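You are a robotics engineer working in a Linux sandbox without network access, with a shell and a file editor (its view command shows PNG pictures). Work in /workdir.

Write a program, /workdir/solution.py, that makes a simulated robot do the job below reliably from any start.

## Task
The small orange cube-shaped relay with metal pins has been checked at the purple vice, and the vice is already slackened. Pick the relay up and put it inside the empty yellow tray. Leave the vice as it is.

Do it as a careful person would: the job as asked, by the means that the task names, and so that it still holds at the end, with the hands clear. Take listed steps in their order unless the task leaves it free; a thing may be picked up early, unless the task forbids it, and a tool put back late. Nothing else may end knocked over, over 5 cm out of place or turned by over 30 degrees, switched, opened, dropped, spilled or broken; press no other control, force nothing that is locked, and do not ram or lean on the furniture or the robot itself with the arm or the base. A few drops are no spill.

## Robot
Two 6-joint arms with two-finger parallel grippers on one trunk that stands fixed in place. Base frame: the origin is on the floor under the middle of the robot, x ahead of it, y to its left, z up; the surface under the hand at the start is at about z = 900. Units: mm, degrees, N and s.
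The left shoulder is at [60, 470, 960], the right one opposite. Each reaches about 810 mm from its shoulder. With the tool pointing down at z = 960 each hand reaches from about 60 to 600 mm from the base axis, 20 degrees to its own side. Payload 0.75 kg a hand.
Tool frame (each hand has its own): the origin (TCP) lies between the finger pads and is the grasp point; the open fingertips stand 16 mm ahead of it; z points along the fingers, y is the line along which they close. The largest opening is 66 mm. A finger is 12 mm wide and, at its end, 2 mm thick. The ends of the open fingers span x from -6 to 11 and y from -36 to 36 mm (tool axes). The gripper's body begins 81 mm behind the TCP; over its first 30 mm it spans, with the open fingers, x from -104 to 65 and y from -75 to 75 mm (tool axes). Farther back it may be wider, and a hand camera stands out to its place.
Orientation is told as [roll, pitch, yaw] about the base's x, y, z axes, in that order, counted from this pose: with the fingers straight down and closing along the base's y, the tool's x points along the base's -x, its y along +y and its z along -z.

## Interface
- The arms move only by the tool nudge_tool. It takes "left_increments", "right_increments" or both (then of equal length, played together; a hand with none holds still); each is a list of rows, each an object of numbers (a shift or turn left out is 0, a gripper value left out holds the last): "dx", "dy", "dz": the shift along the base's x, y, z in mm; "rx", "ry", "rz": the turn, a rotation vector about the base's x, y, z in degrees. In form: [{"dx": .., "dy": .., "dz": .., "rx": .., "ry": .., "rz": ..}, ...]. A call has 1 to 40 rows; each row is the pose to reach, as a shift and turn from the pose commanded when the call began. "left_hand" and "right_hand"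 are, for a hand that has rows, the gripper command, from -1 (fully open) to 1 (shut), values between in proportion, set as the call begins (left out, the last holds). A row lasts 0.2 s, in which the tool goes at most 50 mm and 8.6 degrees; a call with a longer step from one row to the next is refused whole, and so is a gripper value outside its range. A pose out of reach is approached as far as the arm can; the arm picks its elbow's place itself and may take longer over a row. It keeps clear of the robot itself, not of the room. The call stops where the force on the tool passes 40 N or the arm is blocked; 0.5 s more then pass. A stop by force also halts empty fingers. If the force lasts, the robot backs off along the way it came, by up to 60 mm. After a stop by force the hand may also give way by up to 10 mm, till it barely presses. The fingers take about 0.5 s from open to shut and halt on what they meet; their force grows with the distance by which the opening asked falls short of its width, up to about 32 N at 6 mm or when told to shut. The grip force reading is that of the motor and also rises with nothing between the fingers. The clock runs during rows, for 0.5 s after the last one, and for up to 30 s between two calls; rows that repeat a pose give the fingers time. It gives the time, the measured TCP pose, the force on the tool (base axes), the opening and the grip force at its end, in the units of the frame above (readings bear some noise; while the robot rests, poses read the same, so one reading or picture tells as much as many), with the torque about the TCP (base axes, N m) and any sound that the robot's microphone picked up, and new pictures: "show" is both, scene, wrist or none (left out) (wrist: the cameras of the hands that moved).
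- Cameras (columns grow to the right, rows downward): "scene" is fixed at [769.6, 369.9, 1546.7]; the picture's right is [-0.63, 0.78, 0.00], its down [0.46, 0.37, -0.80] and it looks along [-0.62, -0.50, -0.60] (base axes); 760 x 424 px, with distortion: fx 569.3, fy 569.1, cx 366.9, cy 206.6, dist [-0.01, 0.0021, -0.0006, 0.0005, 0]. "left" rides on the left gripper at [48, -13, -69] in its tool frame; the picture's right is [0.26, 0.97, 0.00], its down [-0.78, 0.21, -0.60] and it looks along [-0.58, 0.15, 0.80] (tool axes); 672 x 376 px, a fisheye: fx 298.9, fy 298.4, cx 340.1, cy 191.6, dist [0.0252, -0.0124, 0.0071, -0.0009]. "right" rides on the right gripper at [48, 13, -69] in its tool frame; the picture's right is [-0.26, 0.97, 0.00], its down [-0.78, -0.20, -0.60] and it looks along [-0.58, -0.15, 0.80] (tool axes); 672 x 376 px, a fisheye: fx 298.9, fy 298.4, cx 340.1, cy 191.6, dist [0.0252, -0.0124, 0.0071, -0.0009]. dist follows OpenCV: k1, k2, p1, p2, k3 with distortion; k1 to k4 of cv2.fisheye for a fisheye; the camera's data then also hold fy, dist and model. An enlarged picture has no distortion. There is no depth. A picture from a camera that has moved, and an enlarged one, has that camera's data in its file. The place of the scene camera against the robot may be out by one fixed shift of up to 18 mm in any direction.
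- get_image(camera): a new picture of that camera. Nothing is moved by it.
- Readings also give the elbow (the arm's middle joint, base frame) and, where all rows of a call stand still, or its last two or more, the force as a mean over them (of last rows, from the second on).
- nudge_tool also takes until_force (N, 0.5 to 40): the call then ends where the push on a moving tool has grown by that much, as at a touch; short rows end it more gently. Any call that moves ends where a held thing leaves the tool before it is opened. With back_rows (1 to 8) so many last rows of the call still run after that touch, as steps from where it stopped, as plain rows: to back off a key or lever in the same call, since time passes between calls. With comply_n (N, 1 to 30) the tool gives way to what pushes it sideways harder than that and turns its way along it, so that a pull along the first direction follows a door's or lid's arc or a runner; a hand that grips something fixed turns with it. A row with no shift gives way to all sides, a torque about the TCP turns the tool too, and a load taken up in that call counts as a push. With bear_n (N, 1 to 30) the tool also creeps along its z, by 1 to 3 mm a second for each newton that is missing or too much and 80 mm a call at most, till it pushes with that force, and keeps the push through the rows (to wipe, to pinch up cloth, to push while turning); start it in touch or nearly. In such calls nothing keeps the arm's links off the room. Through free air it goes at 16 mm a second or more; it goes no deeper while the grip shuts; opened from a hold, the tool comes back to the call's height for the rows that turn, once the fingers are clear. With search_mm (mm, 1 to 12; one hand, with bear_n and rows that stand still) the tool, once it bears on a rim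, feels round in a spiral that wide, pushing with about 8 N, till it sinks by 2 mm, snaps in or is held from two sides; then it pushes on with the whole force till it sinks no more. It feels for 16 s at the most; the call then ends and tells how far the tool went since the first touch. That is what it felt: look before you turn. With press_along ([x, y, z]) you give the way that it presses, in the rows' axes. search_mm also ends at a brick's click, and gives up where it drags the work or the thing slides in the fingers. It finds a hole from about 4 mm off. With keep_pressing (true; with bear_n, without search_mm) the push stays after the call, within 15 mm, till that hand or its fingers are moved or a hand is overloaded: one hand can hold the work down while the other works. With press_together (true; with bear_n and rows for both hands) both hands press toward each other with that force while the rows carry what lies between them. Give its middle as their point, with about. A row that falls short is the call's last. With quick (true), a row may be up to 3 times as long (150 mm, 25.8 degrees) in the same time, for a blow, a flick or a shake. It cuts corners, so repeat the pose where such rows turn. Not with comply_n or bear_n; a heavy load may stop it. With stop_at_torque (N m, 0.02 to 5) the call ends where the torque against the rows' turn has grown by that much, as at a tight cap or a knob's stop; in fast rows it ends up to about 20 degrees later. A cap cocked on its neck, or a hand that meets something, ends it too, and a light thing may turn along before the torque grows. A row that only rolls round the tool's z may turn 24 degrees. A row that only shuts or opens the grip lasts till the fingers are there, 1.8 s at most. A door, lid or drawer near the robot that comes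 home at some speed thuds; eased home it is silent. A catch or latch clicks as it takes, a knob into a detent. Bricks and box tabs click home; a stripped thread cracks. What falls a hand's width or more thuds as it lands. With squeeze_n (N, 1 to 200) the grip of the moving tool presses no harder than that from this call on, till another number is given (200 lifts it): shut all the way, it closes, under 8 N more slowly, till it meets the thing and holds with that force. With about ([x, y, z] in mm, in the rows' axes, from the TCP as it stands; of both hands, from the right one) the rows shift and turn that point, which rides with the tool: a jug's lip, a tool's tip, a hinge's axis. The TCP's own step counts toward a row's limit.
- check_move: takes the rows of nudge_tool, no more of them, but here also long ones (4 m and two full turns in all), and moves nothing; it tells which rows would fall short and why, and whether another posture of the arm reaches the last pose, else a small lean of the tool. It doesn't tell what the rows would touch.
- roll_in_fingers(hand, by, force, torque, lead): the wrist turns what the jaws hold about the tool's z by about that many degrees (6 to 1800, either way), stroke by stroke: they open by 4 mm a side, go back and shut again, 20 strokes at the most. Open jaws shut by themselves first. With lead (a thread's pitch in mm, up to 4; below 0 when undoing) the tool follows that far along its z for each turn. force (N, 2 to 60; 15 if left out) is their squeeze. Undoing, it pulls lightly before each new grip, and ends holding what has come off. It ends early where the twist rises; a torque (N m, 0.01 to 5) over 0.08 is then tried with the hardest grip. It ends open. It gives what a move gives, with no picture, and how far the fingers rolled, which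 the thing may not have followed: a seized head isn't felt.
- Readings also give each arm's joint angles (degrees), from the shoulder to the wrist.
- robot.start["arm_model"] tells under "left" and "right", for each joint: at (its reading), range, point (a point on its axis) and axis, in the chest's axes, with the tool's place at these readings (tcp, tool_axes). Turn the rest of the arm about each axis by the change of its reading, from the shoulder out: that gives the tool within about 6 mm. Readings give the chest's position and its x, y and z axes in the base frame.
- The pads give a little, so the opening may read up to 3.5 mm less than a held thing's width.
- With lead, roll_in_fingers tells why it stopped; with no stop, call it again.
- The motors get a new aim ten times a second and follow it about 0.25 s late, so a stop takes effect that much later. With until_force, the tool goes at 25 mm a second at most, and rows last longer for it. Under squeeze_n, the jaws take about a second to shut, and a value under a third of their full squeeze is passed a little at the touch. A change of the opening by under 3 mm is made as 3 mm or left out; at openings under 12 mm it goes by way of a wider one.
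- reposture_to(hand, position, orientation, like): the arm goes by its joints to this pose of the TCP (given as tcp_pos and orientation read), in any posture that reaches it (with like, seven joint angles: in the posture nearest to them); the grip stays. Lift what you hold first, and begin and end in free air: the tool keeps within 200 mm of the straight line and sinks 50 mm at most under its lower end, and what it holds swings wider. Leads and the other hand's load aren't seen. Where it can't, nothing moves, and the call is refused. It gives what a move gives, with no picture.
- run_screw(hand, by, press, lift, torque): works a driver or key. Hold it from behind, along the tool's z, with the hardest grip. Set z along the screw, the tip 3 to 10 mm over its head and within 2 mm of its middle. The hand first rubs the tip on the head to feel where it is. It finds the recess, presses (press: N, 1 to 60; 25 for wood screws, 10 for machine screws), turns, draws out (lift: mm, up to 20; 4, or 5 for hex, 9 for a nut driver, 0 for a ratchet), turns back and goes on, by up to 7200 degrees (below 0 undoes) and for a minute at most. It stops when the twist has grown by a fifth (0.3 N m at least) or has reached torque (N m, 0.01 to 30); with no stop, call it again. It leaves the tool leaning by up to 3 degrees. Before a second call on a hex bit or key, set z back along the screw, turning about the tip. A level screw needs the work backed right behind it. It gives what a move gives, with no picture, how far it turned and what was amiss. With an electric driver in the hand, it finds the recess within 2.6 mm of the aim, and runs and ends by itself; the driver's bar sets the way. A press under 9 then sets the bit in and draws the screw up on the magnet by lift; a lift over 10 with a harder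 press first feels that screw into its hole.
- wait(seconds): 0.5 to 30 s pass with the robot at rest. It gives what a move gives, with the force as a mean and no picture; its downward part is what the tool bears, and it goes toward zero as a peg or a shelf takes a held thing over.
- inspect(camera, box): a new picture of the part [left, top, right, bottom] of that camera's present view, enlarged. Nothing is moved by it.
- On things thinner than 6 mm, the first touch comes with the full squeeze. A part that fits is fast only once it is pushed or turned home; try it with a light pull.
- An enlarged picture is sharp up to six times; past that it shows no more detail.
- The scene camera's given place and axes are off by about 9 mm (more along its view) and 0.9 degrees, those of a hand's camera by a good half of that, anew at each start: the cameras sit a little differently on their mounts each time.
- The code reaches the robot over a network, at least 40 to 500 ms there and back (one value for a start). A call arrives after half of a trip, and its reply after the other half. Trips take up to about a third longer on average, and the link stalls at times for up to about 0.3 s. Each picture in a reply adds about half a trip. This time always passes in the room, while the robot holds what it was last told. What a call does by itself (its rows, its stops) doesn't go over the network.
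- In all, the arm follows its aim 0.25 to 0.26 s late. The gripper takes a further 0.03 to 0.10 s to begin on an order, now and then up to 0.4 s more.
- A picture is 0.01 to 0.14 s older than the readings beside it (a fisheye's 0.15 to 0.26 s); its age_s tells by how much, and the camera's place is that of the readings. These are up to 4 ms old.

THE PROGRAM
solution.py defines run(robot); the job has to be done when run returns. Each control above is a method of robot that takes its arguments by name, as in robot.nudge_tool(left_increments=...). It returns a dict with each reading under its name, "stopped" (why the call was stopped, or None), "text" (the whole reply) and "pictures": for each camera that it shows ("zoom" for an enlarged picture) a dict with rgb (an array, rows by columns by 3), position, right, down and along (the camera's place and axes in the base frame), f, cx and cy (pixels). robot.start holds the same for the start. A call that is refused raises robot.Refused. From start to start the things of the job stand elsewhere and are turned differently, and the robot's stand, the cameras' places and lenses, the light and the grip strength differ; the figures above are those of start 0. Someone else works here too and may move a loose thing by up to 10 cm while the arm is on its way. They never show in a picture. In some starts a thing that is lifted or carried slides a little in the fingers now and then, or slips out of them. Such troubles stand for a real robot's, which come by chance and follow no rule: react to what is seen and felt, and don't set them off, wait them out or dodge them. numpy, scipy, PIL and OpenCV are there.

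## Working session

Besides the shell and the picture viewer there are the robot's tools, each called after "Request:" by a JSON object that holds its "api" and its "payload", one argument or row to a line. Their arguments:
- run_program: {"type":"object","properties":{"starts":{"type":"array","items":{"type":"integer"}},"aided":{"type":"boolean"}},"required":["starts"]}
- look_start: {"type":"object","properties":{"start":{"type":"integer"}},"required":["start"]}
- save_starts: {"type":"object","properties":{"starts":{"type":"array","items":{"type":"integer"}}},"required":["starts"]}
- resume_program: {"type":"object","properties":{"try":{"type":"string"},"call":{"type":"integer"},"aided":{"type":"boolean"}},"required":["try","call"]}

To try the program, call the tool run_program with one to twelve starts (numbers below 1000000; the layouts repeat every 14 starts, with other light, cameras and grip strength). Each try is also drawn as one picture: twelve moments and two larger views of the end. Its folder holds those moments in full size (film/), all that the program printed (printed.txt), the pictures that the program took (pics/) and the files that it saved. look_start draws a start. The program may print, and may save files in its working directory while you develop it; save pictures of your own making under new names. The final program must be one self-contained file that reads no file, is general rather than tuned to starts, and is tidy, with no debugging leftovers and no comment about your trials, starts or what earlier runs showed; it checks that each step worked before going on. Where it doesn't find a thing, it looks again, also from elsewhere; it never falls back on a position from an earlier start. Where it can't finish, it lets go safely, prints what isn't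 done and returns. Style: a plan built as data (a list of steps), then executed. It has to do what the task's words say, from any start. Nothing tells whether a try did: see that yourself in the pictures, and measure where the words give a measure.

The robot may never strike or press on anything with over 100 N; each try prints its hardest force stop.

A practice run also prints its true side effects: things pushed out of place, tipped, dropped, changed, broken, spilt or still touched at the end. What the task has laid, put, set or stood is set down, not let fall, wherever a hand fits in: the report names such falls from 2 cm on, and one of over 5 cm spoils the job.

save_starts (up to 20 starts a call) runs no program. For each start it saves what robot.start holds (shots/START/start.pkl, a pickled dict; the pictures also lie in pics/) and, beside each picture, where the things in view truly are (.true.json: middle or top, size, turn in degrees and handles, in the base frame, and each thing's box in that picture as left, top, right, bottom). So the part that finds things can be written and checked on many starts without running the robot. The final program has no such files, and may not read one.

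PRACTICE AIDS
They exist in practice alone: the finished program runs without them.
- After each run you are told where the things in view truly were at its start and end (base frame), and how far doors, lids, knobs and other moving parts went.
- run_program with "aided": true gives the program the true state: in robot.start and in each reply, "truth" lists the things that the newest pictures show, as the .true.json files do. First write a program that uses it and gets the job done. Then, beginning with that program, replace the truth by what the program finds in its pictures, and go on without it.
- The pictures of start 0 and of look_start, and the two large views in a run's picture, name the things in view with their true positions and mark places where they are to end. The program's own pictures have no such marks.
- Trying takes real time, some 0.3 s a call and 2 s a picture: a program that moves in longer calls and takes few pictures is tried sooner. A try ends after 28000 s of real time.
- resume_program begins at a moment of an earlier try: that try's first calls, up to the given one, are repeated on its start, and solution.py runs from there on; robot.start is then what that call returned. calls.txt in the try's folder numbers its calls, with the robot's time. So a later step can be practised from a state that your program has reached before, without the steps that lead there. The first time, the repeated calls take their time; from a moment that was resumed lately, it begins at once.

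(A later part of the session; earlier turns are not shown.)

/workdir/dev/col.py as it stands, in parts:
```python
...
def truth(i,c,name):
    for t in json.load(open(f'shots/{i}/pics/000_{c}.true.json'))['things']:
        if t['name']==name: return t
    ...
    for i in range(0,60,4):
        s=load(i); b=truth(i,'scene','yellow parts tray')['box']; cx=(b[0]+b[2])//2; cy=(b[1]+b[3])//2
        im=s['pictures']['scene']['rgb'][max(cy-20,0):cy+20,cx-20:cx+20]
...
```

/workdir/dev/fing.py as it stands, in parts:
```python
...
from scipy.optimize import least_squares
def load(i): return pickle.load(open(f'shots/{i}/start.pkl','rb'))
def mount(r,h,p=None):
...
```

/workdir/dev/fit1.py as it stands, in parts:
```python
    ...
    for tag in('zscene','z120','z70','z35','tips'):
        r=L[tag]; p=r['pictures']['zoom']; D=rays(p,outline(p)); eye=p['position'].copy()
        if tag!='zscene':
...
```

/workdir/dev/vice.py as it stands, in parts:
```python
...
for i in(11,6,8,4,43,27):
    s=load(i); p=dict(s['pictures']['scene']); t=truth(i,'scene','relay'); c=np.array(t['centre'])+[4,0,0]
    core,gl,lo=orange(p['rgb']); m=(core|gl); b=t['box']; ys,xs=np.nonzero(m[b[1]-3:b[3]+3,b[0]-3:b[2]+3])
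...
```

View /workdir/dev/z.png

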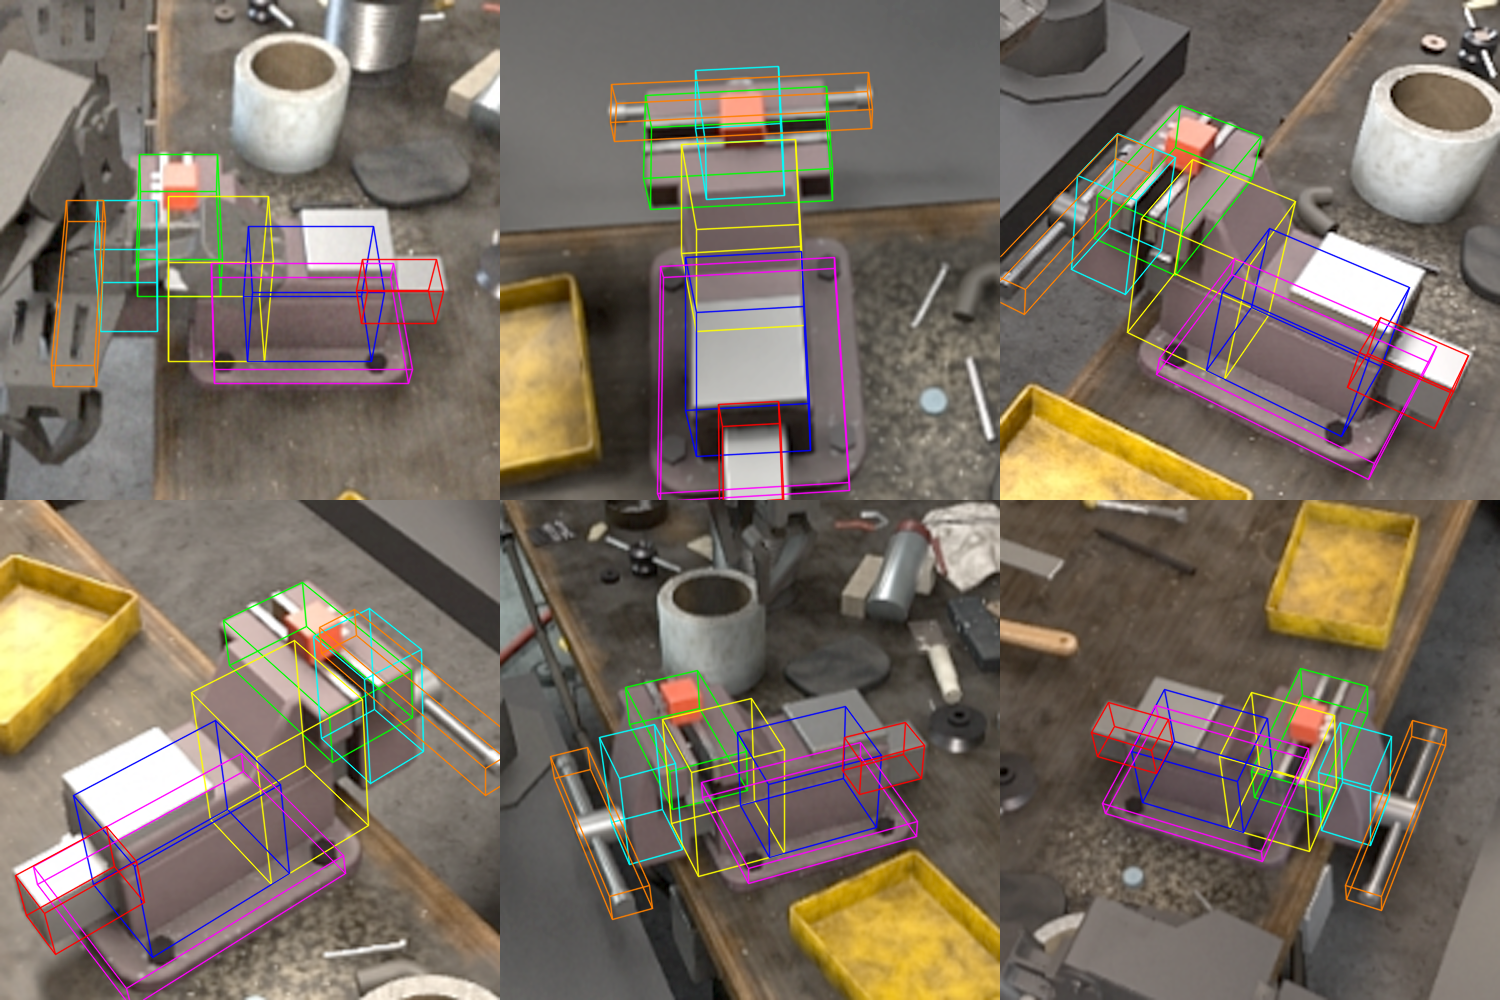

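```bash
cd /workdir; cat > dev/p1.py <<'E'
"""Take the relay off the vice and set it down inside the yellow tray.

The scene camera gives the rough places; the hand cameras, calibrated against
their own fingers, guide the last stretch.  Where one arm cannot reach both the
relay and the tray, the relay is passed to the other hand.  The plan is a list
of steps; each checks its own result, and a setback leads to a new plan.

Poses are 4 x 4 matrices in the base frame; units are mm, degrees and N.
"""
import itertools
from collections import namedtuple

import cv2
import numpy as np
from numpy.linalg import inv, norm
from scipy.optimize import least_squares
from scipy.spatial.transform import Rotation

# The things.
BENCH_Z = 900.0
RELAY_HALF = np.array([14.0, 14.0, 13.0])
PIN_LENGTH = 8.0
TRAY_HALF = np.array([87.5, 67.5, 18.0])
TRAY_WALL = 3.0
EDGE_RADIUS = 1.5
# Boxes (low corner, high corner) round the vice, from the middle of a relay on its jaws.
VICE_BOXES = np.array([
    [(-38, -68, -55), (36, 58, -13)],       # jaws
    [(-72, -36, -140), (-20, 26, -22)],     # sliding head
    [(-10, -46, -164), (75, 36, -15)],      # neck
    [(60, -46, -164), (182, 36, -52)],      # body and anvil
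    [(8, -78, -164), (200, 68, -145)],      # foot
    [(160, -26, -135), (228, 16, -95)],     # slide
    [(-105, -105, -125), (-70, 95, -98)],   # screw bar
], float)

# The hands, in the tool frame.
OPEN_GAP = 66.0
PAD = np.array([3.0, 0.0, 9.0])             # where the middle of the held relay belongs
FINGER_EDGES = (                            # outline of the open +y finger: from, to, samples
    ((8.0, 34.9, 16.0), (18.4, 56.0, -35.0), 24),
    ((-2.1, 33.0, 14.0), (-21.1, 38.2, -40.0), 24),
    ((5.0, 33.0, 15.8), (-2.0, 33.0, 15.4), 4),
)
LOOK_FROM = ((30.0, 0.0, -105.0), (5.0, 0.0, -45.0))    # stops on the way in to a grip
BODY_GAP = (20.0, 31.0)                     # openings that mean a grip on two plain faces
EMPTY_GAP = 15.0

# Motion.
WRIST_REACH = 596.0
LINK_RADIUS = 35.0
TRAVEL_Z = BENCH_Z + 225.0
HOVER = 60.0
LIFT = 25.0
MAX_PLANS = 12

UP = np.array([0.0, 0.0, 1.0])
TOOL_DOWN = np.diag([-1.0, 1.0, -1.0])
CORNERS = np.array(list(itertools.product((-1.0, 1.0), repeat=3)))
FACES = np.vstack([np.eye(3), -np.eye(3)])


class Setback(Exception):
    """A step did not give its result, so a new plan is needed."""


class Impasse(Exception):
    """No plan can finish the job."""


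# ---------------------------------------------------------------- geometry

def unit(vectors):
    return vectors / norm(vectors, axis=-1, keepdims=True)


def frame(axes, origin):
    pose = np.eye(4)
    pose[:3, :3], pose[:3, 3] = axes, origin
    return pose


def shift(vector):
    return frame(np.eye(3), vector)


def rotation(degrees):
    return Rotation.from_rotvec(degrees, degrees=True).as_matrix()


def rotation_vector(axes):
    return Rotation.from_matrix(axes).as_rotvec(degrees=True)


def placed(pose, points):
    return np.asarray(points) @ pose[:3, :3].T + pose[:3, 3]


def angle(a, b):
    return np.degrees(np.arctan2(norm(np.cross(a, b)), np.dot(a, b)))


def distance(a, b):
    return norm(a[:3, 3] - b[:3, 3])


def nearest_face(pose, direction):
    """The face normal of a box, in the box's own axes, that points most nearly this way."""
    return FACES[np.argmax(FACES @ pose[:3, :3].T @ direction)]


def levelled(pose, pivot):
    """Turn a sighting of a thing that stands level about the pivot until it is level."""
    top = pose[:3, :3] @ nearest_face(pose, UP)
    axes = rotation(np.degrees(np.cross(top, UP)))
    return frame(axes, pivot - axes @ pivot) @ pose


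def grip_on(inward, across, lean):
    """Tool pose in the relay's frame: closing along `across`, leaning from `inward`."""
    axes = np.column_stack([np.cross(across, inward), across, inward]) @ rotation([0, -lean, 0])
    return frame(axes, -axes @ PAD)


# ------------------------------------------------------------------ vision

class View:
    """A picture with its camera; `offset` corrects the camera's place, in its own axes."""

    def __init__(self, picture, offset=(0.0, 0.0, 0.0)):
        self.rgb = picture["rgb"]
        self.axes = np.column_stack([picture["right"], picture["down"], picture["along"]])
        self.stated = frame(self.axes, picture["position"])
        self.eye = placed(self.stated, offset)
        self.focal = np.array([picture["f"], picture.get("fy", picture["f"])])
        self.centre = np.array([picture["cx"], picture["cy"]])
        self.fisheye = picture.get("model") == "fisheye"
        self.dist = np.array(picture.get("dist", np.zeros(5)), float)

    def project(self, local):
        """Pixels of points given in the camera's axes (hand cameras and enlargements)."""
        if not self.fisheye:
            return self.centre + self.focal * local[..., :2] / local[..., 2:]
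        side = norm(local[..., :2], axis=-1, keepdims=True) + 1e-9
        theta = np.arctan2(side, local[..., 2:])
        bent = theta * np.polyval([*self.dist[::-1], 1.0], theta ** 2)
        return self.centre + self.focal * local[..., :2] * bent / side

    def pixels(self, points):
        return self.project((points - self.eye) @ self.axes)

    def rays(self, pixels):
        ideal = ((np.asarray(pixels, float) - self.centre) / self.focal).reshape(-1, 1, 2)
        undistort = cv2.fisheye.undistortPoints if self.fisheye else cv2.undistortPoints
        flat = undistort(ideal, np.eye(3), self.dist).reshape(-1, 2)
        return unit(np.column_stack([flat, np.ones(len(flat))])) @ self.axes.T


def gradients(rgb):
    level = cv2.GaussianBlur(np.log(rgb.astype(np.float32) + 12), (0, 0), 1.2)
    return cv2.Sobel(level, cv2.CV_32F, 1, 0) / 8, cv2.Sobel(level, cv2.CV_32F, 0, 1) / 8


def sampled(image, pixels):
    return cv2.remap(image, pixels.astype(np.float32), None, cv2.INTER_LINEAR)


def camera_offset(views, mount):
    """Where a hand camera truly sits: the shift that lays the fingers' outline on its pictures."""
    edges = [(np.multiply(a, (1, side, 1)), np.multiply(b, (1, side, 1)), count)
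             for a, b, count in FINGER_EDGES for side in (-1, 1)]
    points = np.vstack([np.linspace(a, b, count + 1)[1:] for a, b, count in edges])
    onward = points + np.vstack([np.tile(unit(b - a), (count, 1)) for a, b, count in edges])
    points, onward = placed(inv(mount), points), placed(inv(mount), onward)
    slopes = [gradients(view.rgb) for view in views]
    best = np.zeros(3)
    for count, step in ((11, (1.0, 1.0, 2.0)), (4, (0.25, 0.25, 0.5))):
        trials = best + np.array(list(itertools.product(range(-count, count + 1), repeat=3))) * step
        pixels = views[0].project(points - trials[:, None])
        way = unit(views[0].project(onward - trials[:, None]) - pixels).astype(np.float32)
        score = 0.0
        for slope_x, slope_y in slopes:
            gx, gy = sampled(slope_x, pixels), sampled(slope_y, pixels)
            across = norm(gy * way[..., :1] - gx * way[..., 1:], axis=-1)
            along = norm(gx * way[..., :1] + gy * way[..., 1:], axis=-1)
            edge = np.maximum(across - 1.5 * along, 0)
            score = score + (edge / (edge + 0.03)).mean(axis=1)
        best = trials[np.argmax(score)]
    return best


def colours(rgb):
    """Red, green, blue and the hue in degrees from red toward yellow."""
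    red, green, blue = cv2.split(cv2.GaussianBlur(rgb.astype(np.float32), (0, 0), 0.8))
    return red, green, blue, 60 * (green - blue) / np.maximum(red - np.minimum(green, blue), 1)


def orange(rgb):
    """Masks of what is surely and what is possibly the relay's colour."""
    red, green, _, hue = colours(rgb)
    redness = (red - green) / (red + 10)
    sure = (redness > 0.45) & (hue > -8) & (hue < 19) & (red > 60)
    shaded = (redness > 0.38) & (hue > -12) & (hue < 21) & (red > 30)
    glaring = (red > 215) & (red - green > 40) & (hue > -8) & (hue < 30)
    return sure, shaded | glaring


def yellow(rgb):
    """Masks of what is surely and what is possibly the tray's colour."""
    red, green, blue, hue = colours(rgb)
    depth = (red - blue) / (red + 10)
    sure = (depth > 0.62) & (hue > 37) & (hue < 64) & (red > 60)
    shaded = (depth > 0.5) & (hue > 35) & (hue < 66) & (red > 30)
    glaring = (depth > 0.28) & (hue > 37) & (hue < 66) & (red > 170)
    return sure, shaded | glaring


def patches(masks, speck, bridge):
    """Outlines (pixels) of the coloured patches, largest first; near pieces count as one."""
    sure, possible = masks
    mask = cv2.morphologyEx(possible.astype(np.uint8), cv2.MORPH_OPEN, np.ones((speck, speck)))
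    count, labels = cv2.connectedComponents(mask)
    mask = (np.bincount(labels[sure & (mask > 0)], minlength=count) >= 3 * speck ** 2)[labels]
    count, labels = cv2.connectedComponents(cv2.dilate(mask.astype(np.uint8), np.ones((bridge, bridge))))
    labels = labels * mask
    sizes = np.bincount(labels.ravel(), minlength=count)[1:]
    outlines = []
    for label in np.argsort(-sizes)[:8] + 1:
        pieces, _ = cv2.findContours((labels == label).astype(np.uint8),
                                     cv2.RETR_EXTERNAL, cv2.CHAIN_APPROX_NONE)
        outlines.append(np.vstack(pieces)[:, 0])
    return outlines


def flattened(vectors, sight):
    """Vectors from the eye, projected on the plane square to `sight` at its end."""
    way = unit(sight)
    first = unit(np.cross(way, np.eye(3)[np.argmin(abs(way))]))
    plane = np.column_stack([first, np.cross(way, first)])
    return norm(sight) * (vectors @ plane) / np.maximum(vectors @ way, 1e-3)[:, None]


def polygon_distance(points, corners):
    """Distance of plane points from the hull of the corners, negative inside."""
    hull = corners[cv2.convexHull(corners.astype(np.float32), returnPoints=False)[:, 0]]
    sides = np.roll(hull, -1, axis=0) - hull
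    arms = points[:, None] - hull
    along = np.clip((arms * sides).sum(-1) / (sides ** 2).sum(-1), 0, 1)
    gap = norm(arms - along[..., None] * sides, axis=-1).min(axis=1)
    inside = (sides[:, 0] * arms[..., 1] >= sides[:, 1] * arms[..., 0]).all(axis=1)
    return np.where(inside, -gap, gap)


def outer_rays(view, outline):
    """Rays through an outline, without its notches and its stretches on the picture's border."""
    rays = view.rays(outline)
    flat = flattened(rays, unit(rays.mean(axis=0)) * view.focal[0])
    size = np.array(view.rgb.shape[1::-1])
    keep = (polygon_distance(flat, flat) > -1.0 - 0.012 * np.ptp(flat)) \
        & (outline > 1).all(axis=1) & (outline < size - 2).all(axis=1)
    return rays[keep][::max(1, keep.sum() // 120)]


Fit = namedtuple("Fit", "pose cost agreeing covered")


def fit_box(eye, rays, guess, half, grain, slack):
    """Fit a box's silhouette to outline rays.

    `grain` is the outline's accuracy (mm); `slack` tells how far the box may well be
    from the guess (three shifts, three turns).  Rays inside the silhouette weigh
    little, since something may hide a part of the box.
    """
    def pose_at(change):
        return frame(rotation(change[3:]) @ guess[:3, :3], guess[:3, 3] + change[:3])

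    def misses(change):
        pose = pose_at(change)
        sight = pose[:3, 3] - eye
        corners = placed(pose, CORNERS * (half - EDGE_RADIUS)) - eye
        return polygon_distance(flattened(rays, sight), flattened(corners, sight)) - EDGE_RADIUS

    def residuals(change, scale):
        miss = misses(change)
        width = np.where(miss > 0, 2 * scale, scale)
        eased = np.sign(miss) * width * np.sqrt(np.log1p((miss / width) ** 2))
        return np.concatenate([eased / scale * np.sqrt(40 / len(rays)), change / slack])

    change = np.zeros(6)
    for scale in (5 * grain, grain):
        result = least_squares(residuals, change, args=(scale,), method="lm", ftol=1e-3, max_nfev=200)
        change = result.x
    pose = pose_at(change)
    close = abs(misses(change)) < 2 * grain
    flat = flattened(rays[close], pose[:3, 3] - eye)
    sectors = np.floor(np.arctan2(flat[:, 1], flat[:, 0]) / (2 * np.pi) * 24)
    return Fit(pose, result.cost, close.mean(), len(set(sectors)) / 24)


def rough_place(view, outline, area):
    """Middle of a thing, judged from its outline and the area (mm2) that it shows."""
    rays = view.rays(cv2.convexHull(outline)[:, 0])
    sight = unit(rays.mean(axis=0))
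    hull = cv2.convexHull(flattened(rays, 1000 * sight).astype(np.float32))
    return view.eye + 1000 * sight * np.sqrt(area / max(cv2.contourArea(hull), 1e-3))


def fit_relay(view, axes=None):
    """The relay's pose in an enlarged picture, or None; `axes` is how it is expected to lie."""
    outlines = patches(orange(view.rgb), 5, 25)
    if not outlines:
        return None
    rays = outer_rays(view, outlines[0])
    if len(rays) < 30:
        return None
    middle = rough_place(view, outlines[0], 5.5 * RELAY_HALF[0] ** 2)
    grain = max(0.25, 1.5 * norm(middle - view.eye) / view.focal[0])
    if axes is not None:
        guesses, slack = [axes], (30, 30, 30, 5, 5, 5)
    else:
        guesses = [rotation([0, 0, yaw]) @ rotation([roll, 0, 0])
                   for roll, most in ((0, 90), (90, 180)) for yaw in range(0, most, 30)]
        slack = (150, 150, 150, 6, 6, 30)
    best = min((fit_box(view.eye, rays, frame(guess, middle), RELAY_HALF, grain, np.array(slack))
                for guess in guesses), key=lambda fit: fit.cost)
    return best.pose if best.agreeing > 0.65 and best.covered > 0.6 else None


def pin_face(view, relay):
    """The face with the pins (a normal in the relay's axes) if the picture shows it, else None."""
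    slope = norm(np.concatenate(gradients(view.rgb), axis=-1), axis=-1)
    grid = np.stack(np.meshgrid(*[np.linspace(-9.5, 9.5, 40)] * 2), axis=-1)
    sight = view.eye - relay[:3, 3]
    marks = {}
    for index, face in enumerate(FACES):
        if angle(relay[:3, :3] @ face, view.eye - placed(relay, face * RELAY_HALF)) < 72:
            spots = face * RELAY_HALF + grid @ np.eye(3)[face == 0]
            per_mm = sampled(slope, view.pixels(placed(relay, spots))) * view.focal[0] / norm(sight)
            marks[index] = np.percentile(per_mm, 85)
    busiest = max(marks, key=marks.get)
    return FACES[busiest] if marks[busiest] > 0.35 else None


def fit_tray(view, expected=None):
    """The tray's pose in a picture, or None."""
    for outline in patches(yellow(view.rgb), 3, 15)[:3]:
        rays = outer_rays(view, outline) if len(outline) > 120 else []
        if len(rays) < 40:
            continue
        sight = unit(rays.mean(axis=0))
        if sight[2] > -0.2:
            continue
        middle = view.eye + sight * (BENCH_Z + TRAY_HALF[2] - view.eye[2]) / sight[2]
        guesses = [frame(rotation([0, 0, yaw]), middle) for yaw in range(0, 180, 30)]
        guesses += [] if expected is None else [expected]
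        grain = max(1.0, 1.2 * norm(middle - view.eye) / view.focal[0])
        tilt = 3.0 if view.fisheye else 0.7
        slack = np.array([100, 100, 15, tilt, tilt, 40])
        best = min((fit_box(view.eye, rays, guess, TRAY_HALF, grain, slack) for guess in guesses),
                   key=lambda fit: fit.cost)
        if best.agreeing > 0.65 and best.covered > 0.5:
            return levelled(best.pose, view.eye) if view.fisheye else best.pose
    return None
E
cat > dev/t1.py <<'E'
import sys,time,json,pickle; sys.path.insert(0,'dev')
exec(open('dev/p1.py').read())
def load(i): return pickle.load(open(f'shots/{i}/start.pkl','rb'))
def truth(i,c,name):
    for t in json.load(open(f'shots/{i}/pics/000_{c}.true.json'))['things']:
        if t['name']==name: return t
_fb=fit_box; last=[]
def fit_box(*a):
    f=_fb(*a); last.append(f); return f
for i in range(60):
    s=load(i); v=View(s['pictures']['scene']); t0=time.time(); last.clear(); T=fit_tray(v); dt=time.time()-t0
    t=truth(i,'scene','yellow parts tray'); r=truth(i,'scene','relay'); b=min(last,key=lambda f:f.cost)
    c=[rough_place(v,o,5.5*14**2)-r['centre'] for o in patches(orange(v.rgb),2,5)]
    print(i,None if T is None else ((T[:3,3]-t['centre']).round().astype(int).tolist(), round((np.degrees(np.arctan2(T[1,1],T[0,1]))-t['yaw']+90)%180-90)),'%.2f %.2f %.1fs'%(b.agreeing,b.covered,dt),[int(norm(x)) for x in c])
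E
python3 dev/t1.py
```

```text
0 ([5, 4, 12], 1) 0.95 1.00 0.2s [55]
1 ([7, 2, -11], 0) 0.95 0.96 0.2s [18]
2 ([15, 18, -1], 0) 0.96 1.00 0.2s [35]
3 ([-12, 1, 24], -1) 1.00 1.00 0.2s [18, 1992, 3308, 3879]
4 ([-21, -3, -17], 0) 1.00 1.00 0.2s [77]
5 ([1, -5, 13], 1) 0.99 1.00 0.3s [22]
6 ([-8, 10, 2], 1) 1.00 1.00 0.2s [8]
7 ([-4, -8, 5], 1) 1.00 1.00 0.2s [40, 2465]
8 ([1, 12, 2], 0) 1.00 1.00 0.2s [25, 2302]
9 ([-6, -8, 7], 2) 1.00 1.00 0.2s [40]
10 ([6, -10, -3], 0) 1.00 1.00 0.3s [31, 2245]
11 ([23, -16, 10], -1) 1.00 1.00 0.3s [53, 1988, 2848, 2941, 3464]
12 ([-7, -15, 12], 1) 1.00 1.00 0.2s [10, 1852]
13 ([-22, -30, -2], 0) 0.96 0.96 0.3s [27]
14 ([-2, 0, 5], 1) 0.99 1.00 0.3s [32]
15 ([-13, 14, 18], -1) 1.00 1.00 0.3s [91]
16 ([9, -2, -6], 1) 0.88 0.88 0.5s [15]
17 ([-15, -2, 11], 0) 1.00 1.00 0.3s [41]
18 ([-5, 8, 4], 0) 0.98 1.00 0.2s [39, 1437, 1245, 2692]
19 ([-23, 2, -3], 0) 0.96 1.00 0.2s [15]
20 ([-11, 3, 8], 1) 0.99 0.96 0.2s [10]
21 ([2, -12, 7], -1) 0.99 1.00 0.2s [139, 1276]
22 ([7, -5, 3], 1) 0.98 0.96 0.2s [23]
23 ([2, 4, -25], 1) 1.00 1.00 0.2s [19]
24 ([9, 4, -1], -1) 0.99 1.00 0.2s [62]
25 ([-21, 10, -7], 0) 0.99 1.00 0.2s [26]
26 ([-10, -1, -8], 1) 1.00 1.00 0.2s [78]
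27 ([7, 42, 9], 1) 1.00 1.00 0.2s [437, 100, 788, 1365, 1895]
28 ([-2, 5, 12], -1) 1.00 1.00 0.2s [44, 530, 891]
29 ([2, 8, 0], -1) 0.97 1.00 0.2s [42, 535, 820, 844]
30 ([2, 4, 0], 0) 0.99 1.00 0.2s [16]
31 ([-9, 9, -2], -2) 0.99 1.00 0.2s [26]
32 ([3, 5, 22], 0) 1.00 1.00 0.2s [9]
33 ([-1, -2, 4], 1) 0.90 0.79 0.2s [65]
34 ([-9, 2, 1], 2) 0.95 0.88 0.2s [84]
35 ([-2, -5, 5], 0) 1.00 1.00 0.2s [22]
36 ([-8, -10, 17], 2) 0.88 0.92 0.2s [41, 1511]
37 ([0, -7, -4], 0) 0.99 1.00 0.2s [63]
38 ([-13, 11, 11], 0) 1.00 1.00 0.2s [85, 1592, 2442, 2556]
39 ([-5, 4, -5], 0) 0.99 1.00 0.3s [27, 2060]
40 ([-3, -17, -11], 1) 0.98 1.00 0.2s [18]
41 ([-14, -15, 6], 2) 0.99 0.92 0.2s [47]
42 ([7, 17, 17], 0) 1.00 1.00 0.2s [49, 517, 941]
43 ([2, -16, 20], -1) 1.00 1.00 0.2s [76, 2225, 2717]
44 ([-1, -3, -17], 0) 0.99 1.00 0.2s [26]
45 ([15, -1, 9], -1) 1.00 0.92 0.2s [38]
46 ([-40, -26, -10], -1) 1.00 1.00 0.2s [65]
47 ([-9, -1, 1], 1) 0.99 1.00 0.2s [44]
48 ([-4, 22, 10], 0) 0.92 0.88 0.2s [42]
49 ([-13, 5, -1], 0) 0.99 1.00 0.2s [80]
50 ([0, 10, -12], 0) 1.00 1.00 0.2s [12]
51 ([-6, -8, -7], 1) 0.99 1.00 0.2s [871, 18]
52 ([-3, 10, 10], 0) 1.00 1.00 0.2s [45, 847, 3810]
53 ([1, 3, 12], -1) 0.99 1.00 0.2s [68, 1403]
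54 ([-4, -46, -17], 1) 0.99 1.00 0.3s [23]
55 ([22, -2, -1], 1) 1.00 1.00 0.2s [27]
56 ([-8, 5, 5], -1) 1.00 1.00 0.3s [29, 2323]
57 ([-3, -5, 13], 2) 0.91 0.88 0.3s [16]
58 ([10, -5, -9], 0) 1.00 0.96 0.2s [18, 554]
59 ([10, 3, -3], -1) 1.00 1.00 0.3s [36]
```

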